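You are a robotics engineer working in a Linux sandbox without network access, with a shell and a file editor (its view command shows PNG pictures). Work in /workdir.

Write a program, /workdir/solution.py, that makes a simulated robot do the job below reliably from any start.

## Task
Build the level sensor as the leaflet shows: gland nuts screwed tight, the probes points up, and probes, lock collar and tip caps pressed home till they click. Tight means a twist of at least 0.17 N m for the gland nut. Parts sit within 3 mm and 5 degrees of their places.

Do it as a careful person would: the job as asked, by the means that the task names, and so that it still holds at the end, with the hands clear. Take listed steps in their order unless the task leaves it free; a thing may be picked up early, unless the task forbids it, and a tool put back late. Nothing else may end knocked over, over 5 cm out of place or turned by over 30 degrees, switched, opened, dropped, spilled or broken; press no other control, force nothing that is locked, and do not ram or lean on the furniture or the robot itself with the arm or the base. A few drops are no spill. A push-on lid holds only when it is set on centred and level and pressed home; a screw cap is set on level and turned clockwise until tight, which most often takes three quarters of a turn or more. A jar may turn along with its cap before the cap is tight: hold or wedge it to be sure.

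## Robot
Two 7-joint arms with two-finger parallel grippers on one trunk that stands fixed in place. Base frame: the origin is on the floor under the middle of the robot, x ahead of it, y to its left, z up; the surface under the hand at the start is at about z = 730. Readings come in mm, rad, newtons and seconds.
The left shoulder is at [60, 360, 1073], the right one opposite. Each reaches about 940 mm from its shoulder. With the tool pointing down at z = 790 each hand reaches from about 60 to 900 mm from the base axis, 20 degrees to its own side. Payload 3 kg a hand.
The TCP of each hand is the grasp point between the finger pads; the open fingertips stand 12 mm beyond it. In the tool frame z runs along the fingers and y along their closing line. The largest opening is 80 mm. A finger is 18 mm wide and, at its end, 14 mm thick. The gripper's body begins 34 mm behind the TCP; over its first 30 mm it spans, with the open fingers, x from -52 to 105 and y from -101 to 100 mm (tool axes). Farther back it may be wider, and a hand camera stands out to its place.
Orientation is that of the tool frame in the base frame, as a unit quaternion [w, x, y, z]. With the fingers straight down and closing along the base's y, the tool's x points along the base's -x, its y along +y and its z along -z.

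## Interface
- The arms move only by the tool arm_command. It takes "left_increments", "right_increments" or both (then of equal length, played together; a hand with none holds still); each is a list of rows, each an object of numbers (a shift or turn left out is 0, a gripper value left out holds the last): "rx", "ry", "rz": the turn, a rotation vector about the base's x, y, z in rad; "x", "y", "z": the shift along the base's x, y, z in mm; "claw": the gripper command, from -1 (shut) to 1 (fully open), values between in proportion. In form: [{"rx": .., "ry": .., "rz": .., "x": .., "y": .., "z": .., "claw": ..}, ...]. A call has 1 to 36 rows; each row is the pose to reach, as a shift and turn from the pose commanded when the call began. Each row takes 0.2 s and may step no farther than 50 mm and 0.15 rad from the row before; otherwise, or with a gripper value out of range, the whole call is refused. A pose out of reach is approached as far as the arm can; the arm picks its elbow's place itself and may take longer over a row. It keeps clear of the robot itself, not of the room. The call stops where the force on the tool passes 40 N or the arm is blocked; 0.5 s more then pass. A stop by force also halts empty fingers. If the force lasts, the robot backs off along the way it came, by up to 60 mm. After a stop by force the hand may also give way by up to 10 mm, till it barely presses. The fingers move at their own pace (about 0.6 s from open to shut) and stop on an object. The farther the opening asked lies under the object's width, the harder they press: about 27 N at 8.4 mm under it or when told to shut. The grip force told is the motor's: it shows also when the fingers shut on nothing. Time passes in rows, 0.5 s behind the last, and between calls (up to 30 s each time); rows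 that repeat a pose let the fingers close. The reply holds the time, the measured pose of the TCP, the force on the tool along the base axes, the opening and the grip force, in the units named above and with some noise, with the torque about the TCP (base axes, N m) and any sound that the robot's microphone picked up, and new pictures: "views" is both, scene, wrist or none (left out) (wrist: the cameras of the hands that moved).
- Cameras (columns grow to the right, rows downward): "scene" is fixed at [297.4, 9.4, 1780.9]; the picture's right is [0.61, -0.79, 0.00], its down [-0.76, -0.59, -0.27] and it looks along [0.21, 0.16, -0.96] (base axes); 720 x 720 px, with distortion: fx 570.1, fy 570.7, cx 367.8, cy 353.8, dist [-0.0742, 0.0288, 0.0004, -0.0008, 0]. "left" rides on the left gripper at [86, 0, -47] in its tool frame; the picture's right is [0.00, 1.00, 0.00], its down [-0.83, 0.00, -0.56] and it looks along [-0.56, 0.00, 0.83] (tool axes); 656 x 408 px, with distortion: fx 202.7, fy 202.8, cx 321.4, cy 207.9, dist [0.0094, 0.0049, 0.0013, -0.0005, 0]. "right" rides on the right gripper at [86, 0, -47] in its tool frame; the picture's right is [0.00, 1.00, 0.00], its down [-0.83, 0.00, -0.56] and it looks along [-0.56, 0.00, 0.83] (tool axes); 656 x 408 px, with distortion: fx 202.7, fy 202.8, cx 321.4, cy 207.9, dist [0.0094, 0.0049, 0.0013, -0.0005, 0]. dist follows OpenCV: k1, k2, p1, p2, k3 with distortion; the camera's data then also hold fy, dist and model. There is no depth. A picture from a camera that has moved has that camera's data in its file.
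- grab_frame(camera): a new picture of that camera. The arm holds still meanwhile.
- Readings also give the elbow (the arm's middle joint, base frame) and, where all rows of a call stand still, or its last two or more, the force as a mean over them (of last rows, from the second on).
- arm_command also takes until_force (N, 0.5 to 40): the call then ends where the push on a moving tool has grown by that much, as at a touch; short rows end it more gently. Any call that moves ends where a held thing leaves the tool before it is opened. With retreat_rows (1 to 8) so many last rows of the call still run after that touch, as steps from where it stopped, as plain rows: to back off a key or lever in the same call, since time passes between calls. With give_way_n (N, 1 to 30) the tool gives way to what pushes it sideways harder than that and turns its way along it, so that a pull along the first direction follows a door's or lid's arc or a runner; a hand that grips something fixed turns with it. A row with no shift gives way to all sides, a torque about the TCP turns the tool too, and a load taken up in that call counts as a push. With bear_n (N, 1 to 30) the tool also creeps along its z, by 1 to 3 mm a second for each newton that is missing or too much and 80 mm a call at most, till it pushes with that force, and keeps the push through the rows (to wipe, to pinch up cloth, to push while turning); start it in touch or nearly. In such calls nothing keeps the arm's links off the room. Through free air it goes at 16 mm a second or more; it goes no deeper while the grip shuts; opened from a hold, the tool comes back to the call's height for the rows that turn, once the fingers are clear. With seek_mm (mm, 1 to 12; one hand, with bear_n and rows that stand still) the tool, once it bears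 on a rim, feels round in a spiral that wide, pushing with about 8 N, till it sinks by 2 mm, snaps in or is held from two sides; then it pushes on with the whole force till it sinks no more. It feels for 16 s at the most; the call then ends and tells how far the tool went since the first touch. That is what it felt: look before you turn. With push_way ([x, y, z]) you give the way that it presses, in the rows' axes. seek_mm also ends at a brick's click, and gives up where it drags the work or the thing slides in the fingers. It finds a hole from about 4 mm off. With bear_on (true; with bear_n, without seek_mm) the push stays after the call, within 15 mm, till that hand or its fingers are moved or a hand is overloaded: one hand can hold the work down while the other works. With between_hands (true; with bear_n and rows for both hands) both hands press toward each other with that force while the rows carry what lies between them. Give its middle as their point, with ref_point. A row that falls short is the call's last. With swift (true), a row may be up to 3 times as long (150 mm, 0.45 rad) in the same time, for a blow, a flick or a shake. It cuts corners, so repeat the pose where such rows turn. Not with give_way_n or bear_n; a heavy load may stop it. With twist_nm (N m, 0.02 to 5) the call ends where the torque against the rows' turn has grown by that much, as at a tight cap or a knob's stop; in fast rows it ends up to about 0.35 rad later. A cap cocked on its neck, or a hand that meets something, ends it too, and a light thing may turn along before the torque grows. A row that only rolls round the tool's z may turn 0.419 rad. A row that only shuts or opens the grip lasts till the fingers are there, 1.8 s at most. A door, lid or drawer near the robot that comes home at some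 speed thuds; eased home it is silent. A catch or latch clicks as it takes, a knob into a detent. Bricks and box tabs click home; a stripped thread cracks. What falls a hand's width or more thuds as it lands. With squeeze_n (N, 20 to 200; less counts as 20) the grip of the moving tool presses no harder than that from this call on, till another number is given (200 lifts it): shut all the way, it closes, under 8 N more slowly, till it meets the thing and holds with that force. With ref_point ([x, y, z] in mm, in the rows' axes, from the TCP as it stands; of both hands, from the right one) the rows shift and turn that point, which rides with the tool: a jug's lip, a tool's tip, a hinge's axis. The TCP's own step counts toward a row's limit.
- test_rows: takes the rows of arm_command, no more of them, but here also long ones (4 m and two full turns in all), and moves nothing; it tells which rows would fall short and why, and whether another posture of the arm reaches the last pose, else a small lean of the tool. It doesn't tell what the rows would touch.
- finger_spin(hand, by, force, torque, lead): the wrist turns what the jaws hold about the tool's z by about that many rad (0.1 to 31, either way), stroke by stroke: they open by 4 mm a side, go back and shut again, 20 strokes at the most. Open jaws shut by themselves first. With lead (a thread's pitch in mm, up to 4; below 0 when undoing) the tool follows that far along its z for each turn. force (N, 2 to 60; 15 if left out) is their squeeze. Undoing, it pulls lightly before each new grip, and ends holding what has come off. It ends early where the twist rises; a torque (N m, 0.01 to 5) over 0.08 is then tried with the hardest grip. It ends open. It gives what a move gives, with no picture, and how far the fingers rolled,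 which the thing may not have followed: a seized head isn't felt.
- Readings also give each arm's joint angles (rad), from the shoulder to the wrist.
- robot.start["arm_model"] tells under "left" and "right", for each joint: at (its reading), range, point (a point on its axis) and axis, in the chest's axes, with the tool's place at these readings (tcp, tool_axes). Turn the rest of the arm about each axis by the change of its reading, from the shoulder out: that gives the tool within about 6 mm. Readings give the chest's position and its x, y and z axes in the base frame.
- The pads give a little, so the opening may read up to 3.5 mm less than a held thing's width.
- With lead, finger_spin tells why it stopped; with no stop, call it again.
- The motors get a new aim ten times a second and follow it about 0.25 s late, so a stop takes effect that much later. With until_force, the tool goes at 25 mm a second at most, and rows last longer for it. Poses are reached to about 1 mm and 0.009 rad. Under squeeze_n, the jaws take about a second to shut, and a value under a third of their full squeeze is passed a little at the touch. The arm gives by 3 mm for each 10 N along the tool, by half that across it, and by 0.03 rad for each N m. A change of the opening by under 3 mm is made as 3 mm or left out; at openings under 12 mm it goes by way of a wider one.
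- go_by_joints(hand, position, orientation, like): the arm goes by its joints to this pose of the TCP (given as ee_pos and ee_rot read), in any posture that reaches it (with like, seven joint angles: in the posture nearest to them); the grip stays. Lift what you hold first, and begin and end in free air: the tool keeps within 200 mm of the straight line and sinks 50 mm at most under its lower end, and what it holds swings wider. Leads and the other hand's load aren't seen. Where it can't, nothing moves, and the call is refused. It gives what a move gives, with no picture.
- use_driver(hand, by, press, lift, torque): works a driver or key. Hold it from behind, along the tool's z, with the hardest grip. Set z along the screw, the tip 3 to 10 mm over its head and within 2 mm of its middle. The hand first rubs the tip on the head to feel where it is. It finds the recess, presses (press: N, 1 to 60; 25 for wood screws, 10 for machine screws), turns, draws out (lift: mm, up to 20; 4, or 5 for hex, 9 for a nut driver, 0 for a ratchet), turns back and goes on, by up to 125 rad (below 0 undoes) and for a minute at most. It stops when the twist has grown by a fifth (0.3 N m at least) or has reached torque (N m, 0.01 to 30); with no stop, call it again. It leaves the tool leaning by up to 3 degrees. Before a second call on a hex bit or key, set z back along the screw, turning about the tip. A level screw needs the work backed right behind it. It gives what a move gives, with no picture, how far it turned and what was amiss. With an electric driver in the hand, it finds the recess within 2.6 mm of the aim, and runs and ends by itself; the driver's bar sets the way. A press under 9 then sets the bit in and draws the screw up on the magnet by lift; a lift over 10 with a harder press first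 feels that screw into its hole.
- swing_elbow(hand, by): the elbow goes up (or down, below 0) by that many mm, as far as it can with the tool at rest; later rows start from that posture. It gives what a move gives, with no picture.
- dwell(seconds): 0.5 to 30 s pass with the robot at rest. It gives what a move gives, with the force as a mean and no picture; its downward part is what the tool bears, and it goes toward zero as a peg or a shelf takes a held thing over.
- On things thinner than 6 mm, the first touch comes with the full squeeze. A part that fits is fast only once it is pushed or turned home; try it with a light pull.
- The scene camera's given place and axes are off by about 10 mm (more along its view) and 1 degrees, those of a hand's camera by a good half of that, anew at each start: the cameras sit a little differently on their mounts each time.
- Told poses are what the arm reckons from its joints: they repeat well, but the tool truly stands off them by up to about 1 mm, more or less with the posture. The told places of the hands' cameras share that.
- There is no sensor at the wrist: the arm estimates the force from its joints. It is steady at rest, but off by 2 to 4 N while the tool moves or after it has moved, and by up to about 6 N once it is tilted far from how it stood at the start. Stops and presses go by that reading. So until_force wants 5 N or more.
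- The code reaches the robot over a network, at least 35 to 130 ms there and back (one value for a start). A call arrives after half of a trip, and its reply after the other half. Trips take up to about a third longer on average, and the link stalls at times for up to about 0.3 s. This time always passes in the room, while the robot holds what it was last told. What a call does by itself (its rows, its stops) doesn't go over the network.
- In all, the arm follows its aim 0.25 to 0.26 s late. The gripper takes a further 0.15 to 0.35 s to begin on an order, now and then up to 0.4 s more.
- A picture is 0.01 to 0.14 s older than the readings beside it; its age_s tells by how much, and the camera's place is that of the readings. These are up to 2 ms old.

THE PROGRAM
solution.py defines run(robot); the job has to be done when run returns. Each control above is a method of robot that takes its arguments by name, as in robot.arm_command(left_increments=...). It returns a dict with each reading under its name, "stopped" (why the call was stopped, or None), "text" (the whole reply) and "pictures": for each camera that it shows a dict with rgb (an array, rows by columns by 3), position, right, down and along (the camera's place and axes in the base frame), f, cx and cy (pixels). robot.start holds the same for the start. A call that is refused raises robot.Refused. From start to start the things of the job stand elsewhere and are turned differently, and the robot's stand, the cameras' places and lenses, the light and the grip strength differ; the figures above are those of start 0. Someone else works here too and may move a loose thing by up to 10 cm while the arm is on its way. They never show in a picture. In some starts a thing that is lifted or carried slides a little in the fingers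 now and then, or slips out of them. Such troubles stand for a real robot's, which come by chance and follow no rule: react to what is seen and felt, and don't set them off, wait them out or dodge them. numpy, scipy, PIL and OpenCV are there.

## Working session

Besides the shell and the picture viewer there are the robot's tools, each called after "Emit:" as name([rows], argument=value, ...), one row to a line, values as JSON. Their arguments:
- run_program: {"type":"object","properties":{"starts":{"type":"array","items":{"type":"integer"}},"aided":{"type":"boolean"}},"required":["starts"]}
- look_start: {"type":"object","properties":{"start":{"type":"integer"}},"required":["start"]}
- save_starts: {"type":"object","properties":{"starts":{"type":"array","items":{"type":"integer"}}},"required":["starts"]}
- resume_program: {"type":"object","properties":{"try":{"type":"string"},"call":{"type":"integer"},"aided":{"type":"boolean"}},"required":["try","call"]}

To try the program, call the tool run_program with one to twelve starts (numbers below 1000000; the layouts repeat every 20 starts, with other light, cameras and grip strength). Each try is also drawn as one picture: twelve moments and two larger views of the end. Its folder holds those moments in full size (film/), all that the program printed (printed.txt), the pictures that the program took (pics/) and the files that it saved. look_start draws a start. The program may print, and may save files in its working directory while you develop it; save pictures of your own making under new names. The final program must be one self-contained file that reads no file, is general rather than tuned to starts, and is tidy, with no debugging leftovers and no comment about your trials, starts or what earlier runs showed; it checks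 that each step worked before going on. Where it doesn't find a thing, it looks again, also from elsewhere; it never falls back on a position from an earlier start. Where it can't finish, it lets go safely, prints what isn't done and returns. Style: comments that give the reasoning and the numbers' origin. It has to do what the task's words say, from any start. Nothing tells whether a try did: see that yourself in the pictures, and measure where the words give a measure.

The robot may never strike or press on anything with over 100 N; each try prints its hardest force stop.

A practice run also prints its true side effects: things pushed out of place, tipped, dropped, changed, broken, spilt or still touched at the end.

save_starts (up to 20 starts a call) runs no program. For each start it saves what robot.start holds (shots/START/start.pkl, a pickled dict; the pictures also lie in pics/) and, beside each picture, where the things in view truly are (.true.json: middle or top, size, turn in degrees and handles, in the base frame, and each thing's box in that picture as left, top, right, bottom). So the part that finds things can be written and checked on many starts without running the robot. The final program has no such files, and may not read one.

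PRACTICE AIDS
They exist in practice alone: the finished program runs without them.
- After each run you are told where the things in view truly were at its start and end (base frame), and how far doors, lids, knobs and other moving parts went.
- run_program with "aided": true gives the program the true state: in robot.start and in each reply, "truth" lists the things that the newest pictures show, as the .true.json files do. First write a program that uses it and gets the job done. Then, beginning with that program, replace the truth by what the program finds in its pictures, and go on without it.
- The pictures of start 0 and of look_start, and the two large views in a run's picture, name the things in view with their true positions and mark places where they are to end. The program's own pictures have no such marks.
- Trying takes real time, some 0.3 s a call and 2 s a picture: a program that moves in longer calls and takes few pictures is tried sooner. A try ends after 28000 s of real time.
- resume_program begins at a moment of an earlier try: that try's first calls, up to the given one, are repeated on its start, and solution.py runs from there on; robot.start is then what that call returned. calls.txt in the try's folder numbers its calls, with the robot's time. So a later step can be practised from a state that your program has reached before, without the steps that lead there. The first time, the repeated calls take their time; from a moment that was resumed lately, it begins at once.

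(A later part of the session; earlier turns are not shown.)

Emit:
run_program(starts=[28,44,56,49,53,54,57,58,59,40,51,46], aided=true)

```text
start 28: the program ran to its end; ended at 1653 s after 973 calls; force stops 0; side effects: none; picture: runs/021_start28/film.png
truly, at the start (base frame, mm): sensor head middle [704.0, 289.0, 762.0], turned -144.0 degrees; flange gasket middle [593.0, 565.0, 753.0], turned -90.0 degrees; mounting plate middle [665.0, 565.0, 753.0], turned -90.0 degrees; yellow sleeve middle [745.0, -90.0, 800.0], turned -90.0 degrees; red sleeve middle [745.0, -145.0, 800.0], turned -90.0 degrees; green sleeve middle [745.0, -35.0, 800.0], turned -90.0 degrees; spacer bar middle [675.0, -15.0, 755.0], turned -90.0 degrees; gland nut middle [562.0, 82.0, 743.0], turned 33.0 degrees; ground probe middle [739.0, 650.0, 842.0], turned -90.0 degrees; tip cap middle [557.0, -82.0, 745.0], turned -140.0 degrees; gland nut middle [623.0, 94.0, 739.0], turned -60.0 degrees; ground probe middle [739.0, 600.0, 842.0], turned -90.0 degrees; tip cap middle [628.0, -37.0, 745.0], turned 119.0 degrees; gland nut middle [514.0, -45.0, 743.0], turned -162.0 degrees; ground probe middle [739.0, 550.0, 842.0], turned -90.0 degrees; tip cap middle [806.0, -52.0, 736.0], turned 6.0 degrees
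truly, at the end (base frame, mm): sensor head middle [554.0, 200.0, 762.0], turned 179.0 degrees; flange gasket middle [564.0, 200.0, 776.0], turned -1.0 degrees; mounting plate middle [563.0, 200.0, 780.0], turned -1.0 degrees; yellow sleeve middle [610.0, 198.0, 862.0], turned -131.0 degrees; red sleeve middle [564.0, 199.0, 862.0], turned -99.0 degrees; green sleeve middle [518.0, 201.0, 862.0], turned 53.0 degrees; spacer bar middle [564.0, 200.0, 927.0], turned -1.0 degrees; gland nut middle [564.0, 200.0, 792.0], turned 73.0 degrees; ground probe middle [610.0, 198.0, 865.0], turned -163.0 degrees; tip cap middle [564.0, 200.0, 960.0], turned -121.0 degrees; gland nut middle [518.0, 201.0, 792.0], turned -83.0 degrees; tip cap middle [518.0, 201.0, 960.0], turned 144.0 degrees; gland nut middle [610.0, 198.0, 792.0], turned -26.0 degrees; ground probe middle [518.0, 201.0, 865.0], turned -139.0 degrees; tip cap middle [610.0, 198.0, 960.0], turned -110.0 degrees; lock collar middle [564.0, 200.0, 938.0], turned 166.0 degrees
Trying again: the yellow sleeve slipped out of the fingers.
Trying again: the lock collar slipped out of the fingers.
Trying again: the left arm found no way to where it has to go.
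The level sensor is built.

start 44: the program ran to its end; ended at 1879 s after 1201 calls; force stops 0; side effects: none; picture: runs/021_start44/film.png
truly, at the start (base frame, mm): sensor head middle [625.0, 45.0, 762.0], turned 172.0 degrees; flange gasket middle [493.0, 415.0, 753.0], turned -90.0 degrees; mounting plate middle [565.0, 415.0, 753.0], turned -90.0 degrees; yellow sleeve middle [645.0, -240.0, 800.0], turned -90.0 degrees; red sleeve middle [645.0, -295.0, 800.0], turned -90.0 degrees; green sleeve middle [645.0, -185.0, 800.0], turned -90.0 degrees; spacer bar middle [575.0, -165.0, 755.0], turned -90.0 degrees; gland nut middle [521.0, -56.0, 739.0], turned -13.0 degrees; ground probe middle [639.0, 500.0, 842.0], turned -90.0 degrees; tip cap middle [512.0, -260.0, 745.0], turned -56.0 degrees; gland nut middle [416.0, -162.0, 744.0], turned 76.0 degrees; ground probe middle [639.0, 450.0, 842.0], turned -90.0 degrees; tip cap middle [430.0, -249.0, 745.0], turned -107.0 degrees; gland nut middle [586.0, -311.0, 748.0], turned -85.0 degrees; ground probe middle [639.0, 400.0, 842.0], turned -90.0 degrees; tip cap middle [628.0, -343.0, 736.0], turned -87.0 degrees
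truly, at the end (base frame, mm): sensor head middle [466.0, 122.0, 762.0], turned -180.0 degrees; mounting plate middle [475.0, 122.0, 780.0], turned 1.0 degrees; yellow sleeve middle [521.0, 122.0, 862.0], turned -49.0 degrees; red sleeve middle [475.0, 122.0, 862.0], turned 8.0 degrees; green sleeve middle [430.0, 122.0, 862.0], turned -28.0 degrees; spacer bar middle [475.0, 122.0, 927.0], turned 0.0 degrees; gland nut middle [429.0, 122.0, 792.0], turned -9.0 degrees; ground probe middle [521.0, 122.0, 865.0], turned 136.0 degrees; tip cap middle [475.0, 122.0, 960.0], turned -2.0 degrees; gland nut middle [475.0, 122.0, 792.0], turned 119.0 degrees; ground probe middle [475.0, 122.0, 865.0], turned -150.0 degrees; tip cap middle [429.0, 122.0, 960.0], turned 152.0 degrees; gland nut middle [521.0, 122.0, 792.0], turned -22.0 degrees; ground probe middle [429.0, 122.0, 865.0], turned -132.0 degrees; tip cap middle [521.0, 122.0, 960.0], turned -74.0 degrees; lock collar middle [475.0, 122.0, 938.0], turned 8.0 degrees
Trying again: the mounting plate slipped out of the fingers.
Trying again: the gland nut is not where it was.
Trying again: the gland nut slipped out of the fingers.
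Trying again: the probe slipped out of the fingers.
Trying again: the probe on the outer stud did not click.
Trying again: the probe on the outer stud did not click.
Trying again: the probe on the outer stud did not click.
Trying again: the probe is not where it was.
The level sensor is built.

start 56: the program ran to its end; ended at 1537 s after 903 calls; force stops 0; side effects: none; picture: runs/021_start56/film.png
truly, at the start (base frame, mm): sensor head middle [655.0, 261.0, 762.0], turned 45.0 degrees; flange gasket middle [543.0, 515.0, 753.0], turned -90.0 degrees; mounting plate middle [615.0, 515.0, 753.0], turned -90.0 degrees; yellow sleeve middle [695.0, -140.0, 800.0], turned -90.0 degrees; red sleeve middle [695.0, -195.0, 800.0], turned -90.0 degrees; green sleeve middle [695.0, -85.0, 800.0], turned -90.0 degrees; spacer bar middle [625.0, -65.0, 755.0], turned -90.0 degrees; gland nut middle [558.0, -43.0, 748.0], turned 96.0 degrees; ground probe middle [689.0, 600.0, 842.0], turned -90.0 degrees; tip cap middle [541.0, -148.0, 745.0], turned 47.0 degrees; gland nut middle [719.0, -39.0, 748.0], turned -156.0 degrees; ground probe middle [689.0, 550.0, 842.0], turned -90.0 degrees; tip cap middle [527.0, -237.0, 736.0], turned -178.0 degrees; gland nut middle [727.0, -92.0, 748.0], turned 7.0 degrees; ground probe middle [689.0, 500.0, 842.0], turned -90.0 degrees; tip cap middle [624.0, -211.0, 745.0], turned 21.0 degrees
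truly, at the end (base frame, mm): sensor head middle [530.0, 138.0, 762.0], turned 0.0 degrees; mounting plate middle [520.0, 137.0, 780.0], turned 0.0 degrees; yellow sleeve middle [475.0, 138.0, 862.0], turned -30.0 degrees; red sleeve middle [521.0, 138.0, 862.0], turned -32.0 degrees; green sleeve middle [567.0, 138.0, 862.0], turned -59.0 degrees; spacer bar middle [521.0, 138.0, 927.0], turned 0.0 degrees; gland nut middle [567.0, 138.0, 792.0], turned 85.0 degrees; ground probe middle [475.0, 138.0, 865.0], turned -150.0 degrees; tip cap middle [567.0, 138.0, 960.0], turned -39.0 degrees; gland nut middle [521.0, 138.0, 792.0], turned 142.0 degrees; tip cap middle [475.0, 138.0, 960.0], turned 112.0 degrees; gland nut middle [475.0, 138.0, 792.0], turned -118.0 degrees; ground probe middle [567.0, 138.0, 865.0], turned -150.0 degrees; tip cap middle [521.0, 138.0, 960.0], turned -124.0 degrees; lock collar middle [521.0, 138.0, 938.0], turned -163.0 degrees
Trying again: the gland nut was hard to get at.
The level sensor is built.

start 49: the program ran to its end; ended at 1448 s after 862 calls; force stops 0; side effects: none; picture: runs/021_start49/film.png
truly, at the start (base frame, mm): sensor head middle [527.0, 227.0, 762.0], turned -152.0 degrees; flange gasket middle [435.0, 566.0, 753.0], turned -92.0 degrees; mounting plate middle [507.0, 564.0, 753.0], turned -92.0 degrees; yellow sleeve middle [595.0, -90.0, 800.0], turned -90.0 degrees; red sleeve middle [595.0, -145.0, 800.0], turned -90.0 degrees; green sleeve middle [595.0, -35.0, 800.0], turned -90.0 degrees; spacer bar middle [525.0, -15.0, 755.0], turned -90.0 degrees; gland nut middle [374.0, 82.0, 742.0], turned -153.0 degrees; ground probe middle [584.0, 647.0, 842.0], turned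 -92.0 degrees; tip cap middle [564.0, -110.0, 745.0], turned 178.0 degrees; gland nut middle [376.0, -24.0, 748.0], turned 137.0 degrees; ground probe middle [583.0, 597.0, 842.0], turned -92.0 degrees; tip cap middle [456.0, -186.0, 736.0], turned -91.0 degrees; gland nut middle [508.0, -143.0, 748.0], turned 17.0 degrees; ground probe middle [582.0, 547.0, 842.0], turned -92.0 degrees; tip cap middle [489.0, -64.0, 745.0], turned 94.0 degrees
truly, at the end (base frame, mm): sensor head middle [411.0, 215.0, 762.0], turned 178.0 degrees; flange gasket middle [419.0, 215.0, 776.0], turned -1.0 degrees; mounting plate middle [420.0, 216.0, 780.0], turned -1.0 degrees; yellow sleeve middle [466.0, 214.0, 862.0], turned -50.0 degrees; red sleeve middle [421.0, 215.0, 862.0], turned -33.0 degrees; green sleeve middle [375.0, 217.0, 862.0], turned -50.0 degrees; spacer bar middle [421.0, 215.0, 927.0], turned -1.0 degrees; gland nut middle [374.0, 216.0, 792.0], turned 45.0 degrees; ground probe middle [466.0, 214.0, 865.0], turned -164.0 degrees; tip cap middle [466.0, 214.0, 960.0], turned -3.0 degrees; gland nut middle [420.0, 215.0, 792.0], turned 167.0 degrees; ground probe middle [420.0, 215.0, 865.0], turned -140.0 degrees; tip cap middle [420.0, 215.0, 960.0], turned -171.0 degrees; gland nut middle [466.0, 214.0, 792.0], turned 84.0 degrees; ground probe middle [374.0, 216.0, 865.0], turned -164.0 degrees; tip cap middle [374.0, 216.0, 960.0], turned -134.0 degrees
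The level sensor is built.

start 53: the program ran to its end; ended at 1940 s after 1191 calls; force stops 0; side effects: none; picture: runs/021_start53/film.png
truly, at the start (base frame, mm): sensor head middle [514.0, 194.0, 762.0], turned 3.0 degrees; yellow sleeve middle [545.0, -140.0, 800.0], turned -90.0 degrees; red sleeve middle [545.0, -195.0, 800.0], turned -90.0 degrees; green sleeve middle [545.0, -85.0, 800.0], turned -90.0 degrees; spacer bar middle [475.0, -65.0, 755.0], turned -90.0 degrees; gland nut middle [421.0, -81.0, 748.0], turned 0.0 degrees; ground probe middle [539.0, 600.0, 842.0], turned -90.0 degrees; tip cap middle [415.0, -161.0, 745.0], turned 80.0 degrees; gland nut middle [434.0, -10.0, 748.0], turned 9.0 degrees; ground probe middle [539.0, 550.0, 842.0], turned -90.0 degrees; tip cap middle [443.0, -239.0, 740.0], turned -91.0 degrees; gland nut middle [339.0, -199.0, 748.0], turned 150.0 degrees; ground probe middle [539.0, 500.0, 842.0], turned -90.0 degrees; tip cap middle [604.0, -112.0, 736.0], turned -9.0 degrees; lock collar middle [499.0, -169.0, 744.0], turned -56.0 degrees; level sensor leaflet middle [733.0, 209.0, 863.0], turned -93.0 degrees
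truly, at the end (base frame, mm): sensor head middle [429.0, 173.0, 762.0], turned 0.0 degrees; mounting plate middle [419.0, 173.0, 780.0], turned 1.0 degrees; yellow sleeve middle [373.0, 173.0, 862.0], turned -31.0 degrees; red sleeve middle [419.0, 173.0, 862.0], turned -31.0 degrees; green sleeve middle [465.0, 173.0, 862.0], turned 57.0 degrees; spacer bar middle [419.0, 173.0, 927.0], turned 0.0 degrees; gland nut middle [419.0, 173.0, 792.0], turned 38.0 degrees; ground probe middle [373.0, 173.0, 865.0], turned -162.0 degrees; tip cap middle [465.0, 173.0, 960.0], turned -82.0 degrees; gland nut middle [465.0, 173.0, 792.0], turned 62.0 degrees; tip cap middle [419.0, 173.0, 960.0], turned -63.0 degrees; gland nut middle [373.0, 173.0, 792.0], turned -165.0 degrees; ground probe middle [465.0, 173.0, 865.0], turned -150.0 degrees; tip cap middle [373.0, 173.0, 960.0], turned 120.0 degrees; lock collar middle [419.0, 173.0, 938.0], turned -37.0 degrees; rod board middle [455.0, 515.0, 751.0], turned -90.0 degrees
Trying again: a green sleeve is nowhere to be seen.
Trying again: the lock collar slipped out of the fingers.
Trying again: the tip cap is no longer where it was.
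The level sensor is built.

start 54: the program ran to its end; ended at 1610 s after 840 calls; force stops 0; side effects: none; picture: runs/021_start54/film.png
truly, at the start (base frame, mm): sensor head middle [699.0, 207.0, 762.0], turned -169.0 degrees; flange gasket middle [549.0, 471.0, 753.0], turned -92.0 degrees; mounting plate middle [621.0, 468.0, 753.0], turned -92.0 degrees; yellow sleeve middle [695.0, -190.0, 800.0], turned -90.0 degrees; red sleeve middle [695.0, -245.0, 800.0], turned -90.0 degrees; green sleeve middle [695.0, -135.0, 800.0], turned -90.0 degrees; spacer bar middle [625.0, -115.0, 755.0], turned -90.0 degrees; gland nut middle [525.0, -97.0, 748.0], turned 25.0 degrees; ground probe middle [699.0, 550.0, 842.0], turned -92.0 degrees; tip cap middle [601.0, -192.0, 745.0], turned 17.0 degrees; gland nut middle [545.0, -18.0, 743.0], turned -140.0 degrees; ground probe middle [697.0, 500.0, 842.0], turned -92.0 degrees; tip cap middle [457.0, -204.0, 736.0], turned -176.0 degrees; gland nut middle [690.0, -292.0, 743.0], turned -15.0 degrees; ground probe middle [695.0, 451.0, 842.0], turned -92.0 degrees; tip cap middle [636.0, -278.0, 745.0], turned 108.0 degrees
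truly, at the end (base frame, mm): sensor head middle [511.0, 138.0, 762.0], turned 178.0 degrees; flange gasket middle [520.0, 139.0, 776.0], turned -2.0 degrees; mounting plate middle [521.0, 138.0, 780.0], turned -1.0 degrees; yellow sleeve middle [567.0, 136.0, 862.0], turned -41.0 degrees; red sleeve middle [521.0, 138.0, 862.0], turned -32.0 degrees; green sleeve middle [475.0, 140.0, 862.0], turned -23.0 degrees; spacer bar middle [521.0, 138.0, 927.0], turned -2.0 degrees; gland nut middle [521.0, 138.0, 792.0], turned -27.0 degrees; ground probe middle [567.0, 136.0, 865.0], turned -155.0 degrees; tip cap middle [475.0, 140.0, 960.0], turned 133.0 degrees; gland nut middle [475.0, 140.0, 792.0], turned -146.0 degrees; ground probe middle [521.0, 138.0, 865.0], turned -141.0 degrees; tip cap middle [521.0, 138.0, 960.0], turned -69.0 degrees; gland nut middle [567.0, 136.0, 792.0], turned -1.0 degrees; ground probe middle [475.0, 140.0, 865.0], turned -141.0 degrees; tip cap middle [567.0, 136.0, 960.0], turned -111.0 degrees
The level sensor is built.

start 57: the program ran to its end; ended at 769 s after 829 calls; force stops 0; side effects: lp head on the floor; picture: runs/021_start57/film.png
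truly, at the start (base frame, mm): sensor head middle [608.0, 250.0, 762.0], turned -146.0 degrees; flange gasket middle [548.0, 575.0, 753.0], turned -95.0 degrees; mounting plate middle [620.0, 568.0, 753.0], turned -95.0 degrees; yellow sleeve middle [695.0, -90.0, 800.0], turned -90.0 degrees; red sleeve middle [695.0, -145.0, 800.0], turned -90.0 degrees; green sleeve middle [695.0, -35.0, 800.0], turned -90.0 degrees; spacer bar middle [625.0, -15.0, 755.0], turned -90.0 degrees; gland nut middle [783.0, 42.0, 739.0], turned -159.0 degrees; ground probe middle [702.0, 646.0, 842.0], turned -95.0 degrees; tip cap middle [533.0, -115.0, 750.0], turned -90.0 degrees; gland nut middle [464.0, 4.0, 743.0], turned 21.0 degrees; ground probe middle [697.0, 596.0, 842.0], turned -95.0 degrees; tip cap middle [654.0, -197.0, 736.0], turned -110.0 degrees; gland nut middle [756.0, -70.0, 742.0], turned -96.0 degrees; ground probe middle [693.0, 546.0, 842.0], turned -95.0 degrees; tip cap middle [481.0, -75.0, 745.0], turned 100.0 degrees
truly, at the end (base frame, mm): sensor head middle [340.0, -386.0, 32.0], turned -70.0 degrees; mounting plate middle [337.0, -376.0, 50.0], turned 110.0 degrees; yellow sleeve middle [695.0, -90.0, 800.0], turned -90.0 degrees; red sleeve middle [695.0, -145.0, 800.0], turned -90.0 degrees; green sleeve middle [695.0, -35.0, 800.0], turned -90.0 degrees; spacer bar middle [625.0, -15.0, 755.0], turned -90.0 degrees; gland nut middle [337.0, -377.0, 62.0], turned -16.0 degrees; ground probe middle [702.0, 646.0, 842.0], turned -95.0 degrees; tip cap middle [533.0, -115.0, 750.0], turned -90.0 degrees; gland nut middle [353.0, -420.0, 62.0], turned 29.0 degrees; ground probe middle [697.0, 596.0, 842.0], turned -95.0 degrees; tip cap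 middle [654.0, -197.0, 736.0], turned -110.0 degrees; gland nut middle [756.0, -70.0, 742.0], turned -96.0 degrees; ground probe middle [693.0, 546.0, 842.0], turned -95.0 degrees; tip cap middle [481.0, -75.0, 745.0], turned 99.0 degrees; lock collar middle [606.0, -85.0, 744.0], turned 87.0 degrees
Trying again: the right arm found no way to where it has to go.
Trying again: the right arm found no way to where it has to go.
Trying again: the right arm found no way to where it has to go.
Trying again: the right arm found no way to where it has to go.
Trying again: the right arm found no way to where it has to go.
Trying again: the right arm found no way to where it has to go.
Trying again: the robot refused a move: it found no way there; nothing moved.
Trying again: the robot refused a move: it found no way there; nothing moved.
Trying again: the robot refused a move: it found no way there; nothing moved.
Trying again: the robot refused a move: it found no way there; nothing moved.
Trying again: the robot refused a move: it found no way there; nothing moved.
Trying again: the robot refused a move: it found no way there; nothing moved.
Trying again: the robot refused a move: it found no way there; nothing moved.
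Trying again: the robot refused a move: it found no way there; nothing moved.
Trying again: the sensor head was not where it had been.
Trying again: the sensor head was not where it had been.
Trying again: the sensor head was not where it had been.
Trying again: the sensor head was not where it had been.
Trying again: the sensor head was not where it had been.
Not done: gland nut in the middle; gland nut on the outer stud; probe at the cable gland; probe in the middle; probe on the outer stud; yellow sleeve on the outer stud; red sleeve in the middle; green sleeve at the cable gland; spacer bar; lock collar in the middle; tip cap at the cable gland; tip cap in the middle; tip cap on the outer stud.

start 58: the program ran to its end; ended at 1448 s after 854 calls; force stops 0; side effects: none; picture: runs/021_start58/film.png
truly, at the start (base frame, mm): sensor head middle [625.0, 140.0, 762.0], turned 25.0 degrees; flange gasket middle [543.0, 515.0, 753.0], turned -90.0 degrees; mounting plate middle [615.0, 515.0, 753.0], turned -90.0 degrees; yellow sleeve middle [695.0, -140.0, 800.0], turned -90.0 degrees; red sleeve middle [695.0, -195.0, 800.0], turned -90.0 degrees; green sleeve middle [695.0, -85.0, 800.0], turned -90.0 degrees; spacer bar middle [625.0, -65.0, 755.0], turned -90.0 degrees; gland nut middle [744.0, 14.0, 744.0], turned -176.0 degrees; ground probe middle [690.0, 600.0, 842.0], turned -90.0 degrees; tip cap middle [527.0, -152.0, 745.0], turned 168.0 degrees; gland nut middle [563.0, 15.0, 748.0], turned 119.0 degrees; ground probe middle [690.0, 550.0, 842.0], turned -90.0 degrees; tip cap middle [492.0, -214.0, 745.0], turned 10.0 degrees; gland nut middle [502.0, -94.0, 748.0], turned -70.0 degrees; ground probe middle [690.0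, 500.0, 842.0], turned -90.0 degrees; tip cap middle [637.0, -239.0, 736.0], turned 97.0 degrees
truly, at the end (base frame, mm): sensor head middle [534.0, 133.0, 762.0], turned 0.0 degrees; mounting plate middle [523.0, 132.0, 780.0], turned 0.0 degrees; yellow sleeve middle [478.0, 133.0, 862.0], turned -39.0 degrees; red sleeve middle [524.0, 133.0, 862.0], turned -21.0 degrees; green sleeve middle [570.0, 133.0, 862.0], turned -101.0 degrees; spacer bar middle [524.0, 133.0, 927.0], turned 0.0 degrees; gland nut middle [478.0, 133.0, 792.0], turned 125.0 degrees; ground probe middle [478.0, 133.0, 865.0], turned -162.0 degrees; tip cap middle [570.0, 132.0, 960.0], turned -23.0 degrees; gland nut middle [570.0, 132.0, 792.0], turned 128.0 degrees; ground probe middle [524.0, 133.0, 865.0], turned -149.0 degrees; tip cap middle [524.0, 133.0, 960.0], turned -89.0 degrees; gland nut middle [524.0, 133.0, 792.0], turned -58.0 degrees; ground probe middle [570.0, 133.0, 865.0], turned -139.0 degrees; tip cap middle [478.0, 133.0, 960.0], turned -79.0 degrees; lock collar middle [524.0, 133.0, 938.0], turned 97.0 degrees
Trying again: the tip cap is no longer where it was.
The level sensor is built.

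start 59: the program ran to its end; ended at 1403 s after 846 calls; force stops 0; side effects: none; picture: runs/021_start59/film.png
truly, at the start (base frame, mm): sensor head middle [618.0, 357.0, 762.0], turned 166.0 degrees; flange gasket middle [485.0, 626.0, 753.0], turned -95.0 degrees; mounting plate middle [557.0, 619.0, 753.0], turned -95.0 degrees; yellow sleeve middle [645.0, -40.0, 800.0], turned -90.0 degrees; red sleeve middle [645.0, -95.0, 800.0], turned -90.0 degrees; green sleeve middle [645.0, 15.0, 800.0], turned -90.0 degrees; spacer bar middle [575.0, 35.0, 755.0], turned -90.0 degrees; gland nut middle [464.0, 64.0, 748.0], turned -4.0 degrees; ground probe middle [639.0, 696.0, 842.0], turned -95.0 degrees; tip cap middle [547.0, -50.0, 745.0], turned -146.0 degrees; gland nut middle [720.0, 102.0, 739.0], turned 111.0 degrees; ground probe middle [635.0, 646.0, 842.0], turned -95.0 degrees; tip cap middle [437.0, -119.0, 745.0], turned -65.0 degrees; gland nut middle [505.0, -84.0, 748.0], turned 67.0 degrees; ground probe middle [630.0, 597.0, 842.0], turned -95.0 degrees; tip cap middle [557.0, -128.0, 745.0], turned 10.0 degrees
truly, at the end (base frame, mm): sensor head middle [459.0, 192.0, 762.0], turned 176.0 degrees; mounting plate middle [468.0, 192.0, 780.0], turned -3.0 degrees; yellow sleeve middle [515.0, 189.0, 862.0], turned -52.0 degrees; red sleeve middle [468.0, 192.0, 862.0], turned -53.0 degrees; green sleeve middle [423.0, 195.0, 862.0], turned -43.0 degrees; spacer bar middle [469.0, 192.0, 927.0], turned -3.0 degrees; gland nut middle [423.0, 195.0, 792.0], turned -5.0 degrees; ground probe middle [515.0, 189.0, 865.0], turned 162.0 degrees; tip cap middle [423.0, 195.0, 960.0], turned 156.0 degrees; gland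 nut middle [468.0, 192.0, 792.0], turned -11.0 degrees; tip cap middle [468.0, 192.0, 960.0], turned -56.0 degrees; gland nut middle [514.0, 189.0, 792.0], turned 83.0 degrees; ground probe middle [422.0, 195.0, 865.0], turned -162.0 degrees; tip cap middle [514.0, 189.0, 960.0], turned -1.0 degrees; lock collar middle [468.0, 192.0, 938.0], turned -13.0 degrees; rod board middle [547.0, 620.0, 751.0], turned -95.0 degrees
Trying again: the tip cap is not where it was.
The level sensor is built.

start 40: the program ran to its end; ended at 919 s after 844 calls; force stops 1, the hardest at 40 N; side effects: lp head on the floor; picture: runs/021_start40/film.png
truly, at the start (base frame, mm): sensor head middle [614.0, 274.0, 762.0], turned -13.0 degrees; flange gasket middle [491.0, 619.0, 753.0], turned -92.0 degrees; mounting plate middle [563.0, 617.0, 753.0], turned -92.0 degrees; yellow sleeve middle [645.0, -40.0, 800.0], turned -90.0 degrees; red sleeve middle [645.0, -95.0, 800.0], turned -90.0 degrees; green sleeve middle [645.0, 15.0, 800.0], turned -90.0 degrees; spacer bar middle [575.0, 35.0, 755.0], turned -90.0 degrees; gland nut middle [528.0, 70.0, 748.0], turned 132.0 degrees; ground probe middle [640.0, 699.0, 842.0], turned -92.0 degrees; tip cap middle [483.0, -65.0, 750.0], turned -90.0 degrees; gland nut middle [728.0, 63.0, 739.0], turned -113.0 degrees; ground probe middle [639.0, 649.0, 842.0], turned -92.0 degrees; tip cap middle [473.0, -143.0, 736.0], turned -89.0 degrees; gland nut middle [702.0, -39.0, 742.0], turned -87.0 degrees; ground probe middle [637.0, 599.0, 842.0], turned -92.0 degrees; tip cap middle [612.0, -118.0, 745.0], turned 35.0 degrees
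truly, at the end (base frame, mm): sensor head middle [331.0, -367.0, 32.0], turned 98.0 degrees; mounting plate middle [332.0, -376.0, 50.0], turned 98.0 degrees; yellow sleeve middle [645.0, -40.0, 800.0], turned -90.0 degrees; red sleeve middle [645.0, -95.0, 800.0], turned -90.0 degrees; green sleeve middle [645.0, 15.0, 800.0], turned -90.0 degrees; spacer bar middle [575.0, 35.0, 755.0], turned -90.0 degrees; gland nut middle [326.0, -331.0, 62.0], turned -179.0 degrees; ground probe middle [641.0, 699.0, 842.0], turned -92.0 degrees; tip cap middle [483.0, -65.0, 750.0], turned -90.0 degrees; gland nut middle [332.0, -376.0, 62.0], turned -78.0 degrees; ground probe middle [639.0, 649.0, 842.0], turned -92.0 degrees; tip cap middle [473.0, -143.0, 736.0], turned -89.0 degrees; gland nut middle [702.0, -39.0, 742.0], turned -87.0 degrees; ground probe middle [637.0, 599.0, 842.0], turned -92.0 degrees; tip cap middle [614.0, -116.0, 745.0], turned 46.0 degrees; lock collar middle [514.0, -68.0, 744.0], turned -134.0 degrees
Trying again: the right arm found no way to where it has to go.
Trying again: the right arm found no way to where it has to go.
Trying again: the right arm found no way to where it has to go.
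Trying again: the right arm found no way to where it has to go.
Trying again: the right arm found no way to where it has to go.
Trying again: the right arm found no way to where it has to go.
Trying again: the right arm found no way to where it has to go.
Trying again: the right arm found no way to where it has to go.
Trying again: the sensor head was not where it had been.
Trying again: the sensor head was not where it had been.
Trying again: the sensor head was not where it had been.
Trying again: the sensor head was not where it had been.
Trying again: the sensor head was not where it had been.
Trying again: the sensor head was not where it had been.
Trying again: the sensor head was not where it had been.
Trying again: the sensor head was not where it had been.
Trying again: the sensor head was not where it had been.
Trying again: the sensor head was not where it had been.
Trying again: the sensor head was not where it had been.
Not done: gland nut in the middle; gland nut on the outer stud; probe at the cable gland; probe in the middle; probe on the outer stud; yellow sleeve on the outer stud; red sleeve in the middle; green sleeve at the cable gland; spacer bar; lock collar in the middle; tip cap at the cable gland; tip cap in the middle; tip cap on the outer stud.

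start 51: the program ran to its end; ended at 1754 s after 855 calls; force stops 0; side effects: none; picture: runs/021_start51/film.png
truly, at the start (base frame, mm): sensor head middle [639.0, 162.0, 762.0], turned -38.0 degrees; flange gasket middle [493.0, 515.0, 753.0], turned -90.0 degrees; mounting plate middle [565.0, 515.0, 753.0], turned -90.0 degrees; yellow sleeve middle [645.0, -140.0, 800.0], turned -90.0 degrees; red sleeve middle [645.0, -195.0, 800.0], turned -90.0 degrees; green sleeve middle [645.0, -85.0, 800.0], turned -90.0 degrees; spacer bar middle [575.0, -65.0, 755.0], turned -90.0 degrees; gland nut middle [506.0, -7.0, 748.0], turned -38.0 degrees; ground probe middle [639.0, 600.0, 842.0], turned -90.0 degrees; tip cap middle [535.0, -153.0, 745.0], turned -30.0 degrees; gland nut middle [446.0, -34.0, 748.0], turned 112.0 degrees; ground probe middle [639.0, 550.0, 842.0], turned -90.0 degrees; tip cap middle [384.0, -176.0, 736.0], turned 162.0 degrees; gland nut middle [695.0, -161.0, 744.0], turned -21.0 degrees; ground probe middle [639.0, 500.0, 842.0], turned -90.0 degrees; tip cap middle [622.0, -252.0, 736.0], turned 153.0 degrees
truly, at the end (base frame, mm): sensor head middle [479.0, 170.0, 762.0], turned -11.0 degrees; flange gasket middle [469.0, 172.0, 776.0], turned -11.0 degrees; mounting plate middle [470.0, 171.0, 780.0], turned -11.0 degrees; yellow sleeve middle [425.0, 180.0, 862.0], turned -49.0 degrees; red sleeve middle [470.0, 172.0, 862.0], turned -42.0 degrees; green sleeve middle [515.0, 163.0, 862.0], turned -60.0 degrees; spacer bar middle [470.0, 172.0, 927.0], turned -11.0 degrees; gland nut middle [515.0, 163.0, 792.0], turned -14.0 degrees; ground probe middle [424.0, 180.0, 865.0], turned -172.0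 degrees; tip cap middle [515.0, 163.0, 960.0], turned -76.0 degrees; gland nut middle [470.0, 171.0, 792.0], turned 132.0 degrees; tip cap middle [470.0, 171.0, 960.0], turned -101.0 degrees; gland nut middle [425.0, 180.0, 792.0], turned -85.0 degrees; ground probe middle [515.0, 163.0, 865.0], turned -161.0 degrees; tip cap middle [425.0, 180.0, 960.0], turned 162.0 degrees; lock collar middle [470.0, 171.0, 938.0], turned -3.0 degrees
The level sensor is built.

start 46: the program ran to its end; ended at 1645 s after 944 calls; force stops 0; side effects: none; picture: runs/021_start46/film.png
truly, at the start (base frame, mm): sensor head middle [410.0, 139.0, 762.0], turned 84.0 degrees; flange gasket middle [393.0, 465.0, 753.0], turned -90.0 degrees; mounting plate middle [465.0, 465.0, 753.0], turned -90.0 degrees; yellow sleeve middle [545.0, -190.0, 800.0], turned -90.0 degrees; red sleeve middle [545.0, -245.0, 800.0], turned -90.0 degrees; green sleeve middle [545.0, -135.0, 800.0], turned -90.0 degrees; spacer bar middle [475.0, -115.0, 755.0], turned -90.0 degrees; gland nut middle [637.0, -41.0, 739.0], turned 3.0 degrees; ground probe middle [540.0, 550.0, 842.0], turned -90.0 degrees; tip cap middle [363.0, -220.0, 745.0], turned -149.0 degrees; gland nut middle [307.0, -91.0, 739.0], turned 115.0 degrees; ground probe middle [539.0, 500.0, 842.0], turned -90.0 degrees; tip cap middle [480.0, -269.0, 745.0], turned 59.0 degrees; gland nut middle [328.0, -252.0, 748.0], turned -90.0 degrees; ground probe middle [540.0, 450.0, 842.0], turned -90.0 degrees; tip cap middle [514.0, -157.0, 745.0], turned 95.0 degrees
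truly, at the end (base frame, mm): sensor head middle [428.0, 112.0, 762.0], turned -2.0 degrees; mounting plate middle [419.0, 111.0, 780.0], turned -1.0 degrees; yellow sleeve middle [372.0, 113.0, 862.0], turned -40.0 degrees; red sleeve middle [419.0, 112.0, 862.0], turned -49.0 degrees; green sleeve middle [464.0, 110.0, 862.0], turned -116.0 degrees; spacer bar middle [418.0, 112.0, 927.0], turned -2.0 degrees; gland nut middle [418.0, 112.0, 792.0], turned -29.0 degrees; ground probe middle [372.0, 113.0, 865.0], turned -133.0 degrees; tip cap middle [464.0, 111.0, 960.0], turned -69.0 degrees; gland nut middle [464.0, 111.0, 792.0], turned -165.0 degrees; ground probe middle [418.0, 112.0, 865.0], turned -163.0 degrees; tip cap middle [418.0, 112.0, 960.0], turned -118.0 degrees; gland nut middle [373.0, 113.0, 792.0], turned -149.0 degrees; ground probe middle [464.0, 111.0, 865.0], turned -152.0 degrees; tip cap middle [373.0, 113.0, 960.0], turned 52.0 degrees; lock collar middle [418.0, 112.0, 938.0], turned 53.0 degrees
Trying again: the leaflet is not in sight.
Trying again: the leaflet is not in sight.
Trying again: the leaflet is not in sight.
Trying again: the tip cap is no longer where it was.
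Trying again: the tip cap is not where it was.
The level sensor is built.
```

```bash
cd /workdir; for s in 57 40; do echo "=== $s"; n=$(grep -n "MISHAP" runs/021_start$s/log.txt | head -1 | cut -d: -f1); sed -n "$((n-32)),$((n+12))p" runs/021_start$s/log.txt | cut -c1-230; done
```

```text
=== 57
 598.3 #289    test: right hand would fall short: row 2, 3, 4, 5, 6, 7, 8, 9, 10, 11, 12 (row 2: joint 7 at its end (1 is at the shoulder); short by 5.0 mm and 0.349 rad; another posture of t
 598.3 #290    test: right hand would fall short: row 2, 3, 4, 5, 6, 7, 8, 9, 10 (row 2: joint 7 at its end (1 is at the shoulder); short by 4.0 mm and 0.332 rad; another posture of the arm r
 598.3 #291    test: right hand would fall short: row 2, 3, 4, 5, 6, 7, 8, 9, 10, 11 (row 2: joint 7 at its end (1 is at the shoulder); short by 4.0 mm and 0.332 rad; another posture of the a
 598.3 #292    test: right hand would fall short: row 2, 3, 4, 5, 6 (row 2: joint 7 at its end (1 is at the shoulder); short by 26.0 mm and 0.244 rad; another posture of the arm reaches the l
 598.3 #293    test: right hand would fall short: row 2, 3, 4, 5, 6 (row 2: joint 7 at its end (1 is at the shoulder); short by 26.0 mm and 0.332 rad; another posture of the arm reaches the l
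 598.3 #294    test: right hand would fall short: row 2, 3, 4, 5, 6, 7, 8, 9, 10, 11 (row 2: joint 7 at its end (1 is at the shoulder); short by 4.0 mm and 0.314 rad; another posture of the a
 598.3 #295    test: right hand would fall short: row 2, 3, 4, 5 (row 2: joint 7 at its end (1 is at the shoulder); short by 39.0 mm and 0.244 rad; another posture of the arm reaches the last
 598.3 #296    test: right hand would fall short: row 2, 3, 4, 5, 6 (row 2: joint 7 at its end (1 is at the shoulder); short by 13.0 mm and 0.244 rad; another posture of the arm reaches the l
 598.3 #297    test: right hand would fall short: row 2, 3, 4, 5, 6, 7 (row 2: joint 7 at its end (1 is at the shoulder); short by 19.0 mm and 0.314 rad; another posture of the arm reaches th
 598.3 #298    test: right hand would fall short: row 2, 3, 4, 5, 6, 7, 8, 9, 10 (row 2: joint 7 at its end (1 is at the shoulder); short by 4.0 mm and 0.349 rad; another posture of the arm r
 598.3 #298   UNTANGLE right
 602.9 #300    test: right hand would fall short: row 2, 3, 4, 5, 6 (row 2: joint 7 at its end (1 is at the shoulder); short by 30.0 mm and 0.244 rad; another posture of the arm reaches the l
 602.9 #301    test: right hand would fall short: row 2, 3, 4, 5, 6 (row 2: joint 7 at its end (1 is at the shoulder); short by 30.0 mm and 0.332 rad; another posture of the arm reaches the l
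 602.9 #302    test: right hand would fall short: row 2, 3, 4, 5 (row 2: joint 7 at its end (1 is at the shoulder); short by 46.0 mm and 0.244 rad; another posture of the arm reaches the last
 602.9 #303    test: right hand would fall short: row 2, 3, 4, 5, 6, 7 (row 2: joint 7 at its end (1 is at the shoulder); short by 23.0 mm and 0.314 rad; another posture of the arm reaches th
 602.9 #304    test: right hand would fall short: row 2, 3, 4, 5 (row 2: joint 7 at its end (1 is at the shoulder); short by 44.0 mm and 0.105 rad; another posture of the arm reaches the last
 602.9 #305    test: right hand would fall short: row 2, 3, 4, 5, 6, 7, 8 (row 2: joint 7 at its end (1 is at the shoulder); short by 18.0 mm and 0.314 rad; another posture of the arm reaches
 602.9 #306    test: right hand would fall short: row 2, 3, 4, 5, 6, 7, 8, 9 (row 2: joint 7 at its end (1 is at the shoulder); short by 15.0 mm and 0.314 rad; another posture of the arm reac
 602.9 #307    test: right hand would fall short: row 2, 3, 4, 5, 6, 7, 8, 9 (row 2: joint 7 at its end (1 is at the shoulder); short by 15.0 mm and 0.349 rad; another posture of the arm reac
 602.9 #308    test: right hand would fall short: row 2, 3, 4, 5, 6, 7, 8, 9, 10 (row 2: joint 7 at its end (1 is at the shoulder); short by 13.0 mm and 0.332 rad; another posture of the arm 
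 602.9 #309    test: right hand would fall short: row 2, 3, 4, 5, 6, 7, 8, 9, 10, 11 (row 2: joint 7 at its end (1 is at the shoulder); short by 11.0 mm and 0.314 rad; another posture of the 
 602.9 #310    test: right hand would fall short: row 2, 3, 4, 5, 6, 7, 8, 9, 10, 11, 12 (row 2: joint 7 at its end (1 is at the shoulder); short by 10.0 mm and 0.314 rad; another posture of 
 602.9 #311    test: right hand would fall short: row 2, 3, 4, 5, 6, 7, 8, 9, 10, 11, 12 (row 2: joint 7 at its end (1 is at the shoulder); short by 10.0 mm and 0.349 rad; another posture of 
 602.9 #312    test: right hand would fall short: row 2, 3, 4, 5, 6, 7, 8, 9, 10 (row 2: joint 7 at its end (1 is at the shoulder); short by 9.0 mm and 0.332 rad; another posture of the arm r
 602.9 #313    test: right hand would fall short: row 2, 3, 4, 5, 6, 7, 8, 9, 10, 11 (row 2: joint 7 at its end (1 is at the shoulder); short by 8.0 mm and 0.332 rad; another posture of the a
 602.9 #314    test: right hand would fall short: row 2, 3, 4, 5, 6 (row 2: joint 7 at its end (1 is at the shoulder); short by 37.0 mm and 0.244 rad; another posture of the arm reaches the l
 602.9 #315    test: right hand would fall short: row 2, 3, 4, 5, 6 (row 2: joint 7 at its end (1 is at the shoulder); short by 37.0 mm and 0.332 rad; another posture of the arm reaches the l
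 602.9 #316    test: right hand would fall short: row 2, 3, 4, 5, 6, 7, 8, 9, 10, 11 (row 2: joint 7 at its end (1 is at the shoulder); short by 8.0 mm and 0.314 rad; another posture of the a
 602.9 #317    test: right hand would fall short: row 2, 3, 4, 5 (row 2: joint 7 at its end (1 is at the shoulder); short by 56.0 mm and 0.244 rad; another posture of the arm reaches the last
 602.9 #318    test: right hand would fall short: row 2, 3, 4, 5, 6 (row 2: joint 7 at its end (1 is at the shoulder); short by 30.0 mm and 0.244 rad; another posture of the arm reaches the l
 602.9 #319    test: right hand would fall short: row 2, 3, 4, 5, 6, 7 (row 2: joint 7 at its end (1 is at the shoulder); short by 28.0 mm and 0.314 rad; another posture of the arm reaches th
 602.9 #320    test: right hand would fall short: row 2, 3, 4, 5, 6, 7, 8, 9, 10 (row 2: joint 7 at its end (1 is at the shoulder); short by 8.0 mm and 0.349 rad; another posture of the arm r
 602.9 #320 MISHAP in build_in the right arm found no way to where it has to go
 602.9 #320 == gland nut in the middle go 2 
 602.9 #321    test: right hand would fall short: row 2, 3, 4, 5, 6 (row 2: joint 7 at its end (1 is at the shoulder); short by 30.0 mm and 0.244 rad; another posture of the arm reaches the l
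 602.9 #322    test: right hand would fall short: row 2, 3, 4, 5, 6 (row 2: joint 7 at its end (1 is at the shoulder); short by 30.0 mm and 0.332 rad; another posture of the arm reaches the l
 602.9 #323    test: right hand would fall short: row 2, 3, 4, 5 (row 2: joint 7 at its end (1 is at the shoulder); short by 46.0 mm and 0.244 rad; another posture of the arm reaches the last
 602.9 #324    test: right hand would fall short: row 2, 3, 4, 5, 6, 7 (row 2: joint 7 at its end (1 is at the shoulder); short by 23.0 mm and 0.314 rad; another posture of the arm reaches th
 602.9 #325    test: right hand would fall short: row 2, 3, 4, 5 (row 2: joint 7 at its end (1 is at the shoulder); short by 44.0 mm and 0.105 rad; another posture of the arm reaches the last
 602.9 #326    test: right hand would fall short: row 2, 3, 4, 5, 6, 7, 8 (row 2: joint 7 at its end (1 is at the shoulder); short by 18.0 mm and 0.314 rad; another posture of the arm reaches
 602.9 #327    test: right hand would fall short: row 2, 3, 4, 5, 6, 7, 8, 9 (row 2: joint 7 at its end (1 is at the shoulder); short by 15.0 mm and 0.314 rad; another posture of the arm reac
 602.9 #328    test: right hand would fall short: row 2, 3, 4, 5, 6, 7, 8, 9 (row 2: joint 7 at its end (1 is at the shoulder); short by 15.0 mm and 0.349 rad; another posture of the arm reac
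 602.9 #329    test: right hand would fall short: row 2, 3, 4, 5, 6, 7, 8, 9, 10 (row 2: joint 7 at its end (1 is at the shoulder); short by 13.0 mm and 0.332 rad; another posture of the arm 
 602.9 #330    test: right hand would fall short: row 2, 3, 4, 5, 6, 7, 8, 9, 10, 11 (row 2: joint 7 at its end (1 is at the shoulder); short by 11.0 mm and 0.314 rad; another posture of the 
 602.9 #331    test: right hand would fall short: row 2, 3, 4, 5, 6, 7, 8, 9, 10, 11, 12 (row 2: joint 7 at its end (1 is at the shoulder); short by 10.0 mm and 0.314 rad; another posture of 
=== 40
 620.2 #288    test: right hand would fall short: row 2, 3, 4, 5, 6, 7, 8, 9, 10, 11 (row 2: joint 7 at its end (1 is at the shoulder); short by 4.0 mm and 0.314 rad; another posture of the a
 620.2 #289    test: right hand would fall short: row 2, 3, 4, 5, 6, 7, 8, 9, 10 (row 2: joint 7 at its end (1 is at the shoulder); short by 4.0 mm and 0.349 rad; another posture of the arm r
 620.2 #290    test: right hand would fall short: row 2, 3, 4, 5, 6, 7, 8, 9, 10 (row 2: joint 7 at its end (1 is at the shoulder); short by 4.0 mm and 0.349 rad; another posture of the arm r
 620.2 #291    test: right hand would fall short: row 2, 3, 4, 5, 6 (row 2: joint 7 at its end (1 is at the shoulder); short by 25.0 mm and 0.279 rad; another posture of the arm reaches the l
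 620.2 #292    test: right hand would fall short: row 2, 3, 4, 5 (row 2: joint 7 at its end (1 is at the shoulder); short by 38.0 mm and 0.297 rad; another posture of the arm reaches the last
 620.2 #293    test: right hand would fall short: row 2, 3, 4, 5, 6, 7 (row 2: joint 7 at its end (1 is at the shoulder); short by 18.0 mm and 0.279 rad; another posture of the arm reaches th
 620.2 #294    test: right hand would fall short: row 2, 3, 4, 5, 6, 7, 8, 9, 10, 11 (row 2: joint 7 at its end (1 is at the shoulder); short by 4.0 mm and 0.332 rad; another posture of the a
 620.2 #295    test: right hand would fall short: row 2, 3, 4, 5, 6 (row 2: joint 7 at its end (1 is at the shoulder); short by 14.0 mm and 0.279 rad; another posture of the arm reaches the l
 620.2 #296    test: right hand would fall short: row 2, 3, 4, 5 (row 2: joint 7 at its end (1 is at the shoulder); short by 21.0 mm and 0.297 rad; another posture of the arm reaches the last
 620.2 #297    test: right hand would fall short: row 2, 3, 4 (row 2: joint 7 at its end (1 is at the shoulder); short by 76.0 mm and 0.332 rad; another posture of the arm reaches the last po
 620.2 #297   UNTANGLE right
 624.5 #299    test: right hand would fall short: row 2, 3, 4, 5, 6 (row 2: joint 7 at its end (1 is at the shoulder); short by 19.0 mm and 0.279 rad; another posture of the arm reaches the l
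 624.5 #300    test: right hand would fall short: row 2, 3, 4, 5 (row 2: joint 7 at its end (1 is at the shoulder); short by 29.0 mm and 0.279 rad; another posture of the arm reaches the last
 624.5 #301    test: right hand would fall short: row 2, 3, 4, 5, 6, 7 (row 2: joint 7 at its end (1 is at the shoulder); short by 14.0 mm and 0.279 rad; another posture of the arm reaches th
 624.5 #302    test: right hand would fall short: row 2, 3, 4 (row 2: joint 7 at its end (1 is at the shoulder); short by 58.0 mm and 0.332 rad; another posture of the arm reaches the last po
 624.5 #303    test: right hand would fall short: row 2, 3, 4, 5, 6, 7 (row 2: joint 7 at its end (1 is at the shoulder); short by 14.0 mm and 0.349 rad; another posture of the arm reaches th
 624.5 #304    test: right hand would fall short: row 2, 3, 4, 5, 6, 7, 8 (row 2: joint 7 at its end (1 is at the shoulder); short by 11.0 mm and 0.332 rad; another posture of the arm reaches
 624.5 #305    test: right hand would fall short: row 2, 3, 4, 5, 6, 7, 8, 9 (row 2: joint 7 at its end (1 is at the shoulder); short by 10.0 mm and 0.314 rad; another posture of the arm reac
 624.5 #306    test: right hand would fall short: row 2, 3, 4, 5, 6, 7, 8, 9, 10 (row 2: joint 7 at its end (1 is at the shoulder); short by 8.0 mm and 0.314 rad; another posture of the arm r
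 624.5 #307    test: right hand would fall short: row 2, 3, 4, 5, 6, 7, 8, 9, 10 (row 2: joint 7 at its end (1 is at the shoulder); short by 8.0 mm and 0.349 rad; another posture of the arm r
 624.5 #308    test: right hand would fall short: row 2, 3, 4, 5, 6, 7, 8, 9, 10, 11 (row 2: joint 7 at its end (1 is at the shoulder); short by 7.0 mm and 0.332 rad; another posture of the a
 624.5 #309    test: right hand would fall short: row 2, 3, 4, 5, 6, 7, 8, 9, 10, 11, 12 (row 2: joint 7 at its end (1 is at the shoulder); short by 7.0 mm and 0.332 rad; another posture of t
 624.5 #310    test: right hand would fall short: row 2, 3, 4, 5, 6, 7, 8, 9, 10, 11 (row 2: joint 7 at its end (1 is at the shoulder); short by 6.0 mm and 0.314 rad; another posture of the a
 624.5 #311    test: right hand would fall short: row 2, 3, 4, 5, 6, 7, 8, 9, 10 (row 2: joint 7 at its end (1 is at the shoulder); short by 6.0 mm and 0.349 rad; another posture of the arm r
 624.5 #312    test: right hand would fall short: row 2, 3, 4, 5, 6, 7, 8, 9, 10 (row 2: joint 7 at its end (1 is at the shoulder); short by 5.0 mm and 0.332 rad; another posture of the arm r
 624.5 #313    test: right hand would fall short: row 2, 3, 4, 5, 6 (row 2: joint 7 at its end (1 is at the shoulder); short by 29.0 mm and 0.279 rad; another posture of the arm reaches the l
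 624.5 #314    test: right hand would fall short: row 2, 3, 4, 5 (row 2: joint 7 at its end (1 is at the shoulder); short by 43.0 mm and 0.279 rad; another posture of the arm reaches the last
 624.5 #315    test: right hand would fall short: row 2, 3, 4, 5, 6, 7 (row 2: joint 7 at its end (1 is at the shoulder); short by 21.0 mm and 0.279 rad; another posture of the arm reaches th
 624.5 #316    test: right hand would fall short: row 2, 3, 4, 5, 6, 7, 8, 9, 10, 11 (row 2: joint 7 at its end (1 is at the shoulder); short by 5.0 mm and 0.332 rad; another posture of the a
 624.5 #317    test: right hand would fall short: row 2, 3, 4, 5, 6 (row 2: joint 7 at its end (1 is at the shoulder); short by 19.0 mm and 0.279 rad; another posture of the arm reaches the l
 624.5 #318    test: right hand would fall short: row 2, 3, 4, 5 (row 2: joint 7 at its end (1 is at the shoulder); short by 29.0 mm and 0.279 rad; another posture of the arm reaches the last
 624.5 #319    test: right hand would fall short: row 2, 3, 4 (row 2: joint 7 at its end (1 is at the shoulder); short by 85.0 mm and 0.332 rad; another posture of the arm reaches the last po
 624.5 #319 MISHAP in build_in the right arm found no way to where it has to go
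 624.5 #319 == gland nut in the middle go 2 
 624.5 #320    test: right hand would fall short: row 2, 3, 4, 5, 6 (row 2: joint 7 at its end (1 is at the shoulder); short by 19.0 mm and 0.279 rad; another posture of the arm reaches the l
 624.5 #321    test: right hand would fall short: row 2, 3, 4, 5 (row 2: joint 7 at its end (1 is at the shoulder); short by 29.0 mm and 0.279 rad; another posture of the arm reaches the last
 624.5 #322    test: right hand would fall short: row 2, 3, 4, 5, 6, 7 (row 2: joint 7 at its end (1 is at the shoulder); short by 14.0 mm and 0.279 rad; another posture of the arm reaches th
 624.5 #323    test: right hand would fall short: row 2, 3, 4 (row 2: joint 7 at its end (1 is at the shoulder); short by 58.0 mm and 0.332 rad; another posture of the arm reaches the last po
 624.5 #324    test: right hand would fall short: row 2, 3, 4, 5, 6, 7 (row 2: joint 7 at its end (1 is at the shoulder); short by 14.0 mm and 0.349 rad; another posture of the arm reaches th
 624.5 #325    test: right hand would fall short: row 2, 3, 4, 5, 6, 7, 8 (row 2: joint 7 at its end (1 is at the shoulder); short by 11.0 mm and 0.332 rad; another posture of the arm reaches
 624.5 #326    test: right hand would fall short: row 2, 3, 4, 5, 6, 7, 8, 9 (row 2: joint 7 at its end (1 is at the shoulder); short by 10.0 mm and 0.314 rad; another posture of the arm reac
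 624.5 #327    test: right hand would fall short: row 2, 3, 4, 5, 6, 7, 8, 9, 10 (row 2: joint 7 at its end (1 is at the shoulder); short by 8.0 mm and 0.314 rad; another posture of the arm r
 624.5 #328    test: right hand would fall short: row 2, 3, 4, 5, 6, 7, 8, 9, 10 (row 2: joint 7 at its end (1 is at the shoulder); short by 8.0 mm and 0.349 rad; another posture of the arm r
 624.5 #329    test: right hand would fall short: row 2, 3, 4, 5, 6, 7, 8, 9, 10, 11 (row 2: joint 7 at its end (1 is at the shoulder); short by 7.0 mm and 0.332 rad; another posture of the a
 624.5 #330    test: right hand would fall short: row 2, 3, 4, 5, 6, 7, 8, 9, 10, 11, 12 (row 2: joint 7 at its end (1 is at the shoulder); short by 7.0 mm and 0.332 rad; another posture of t
```

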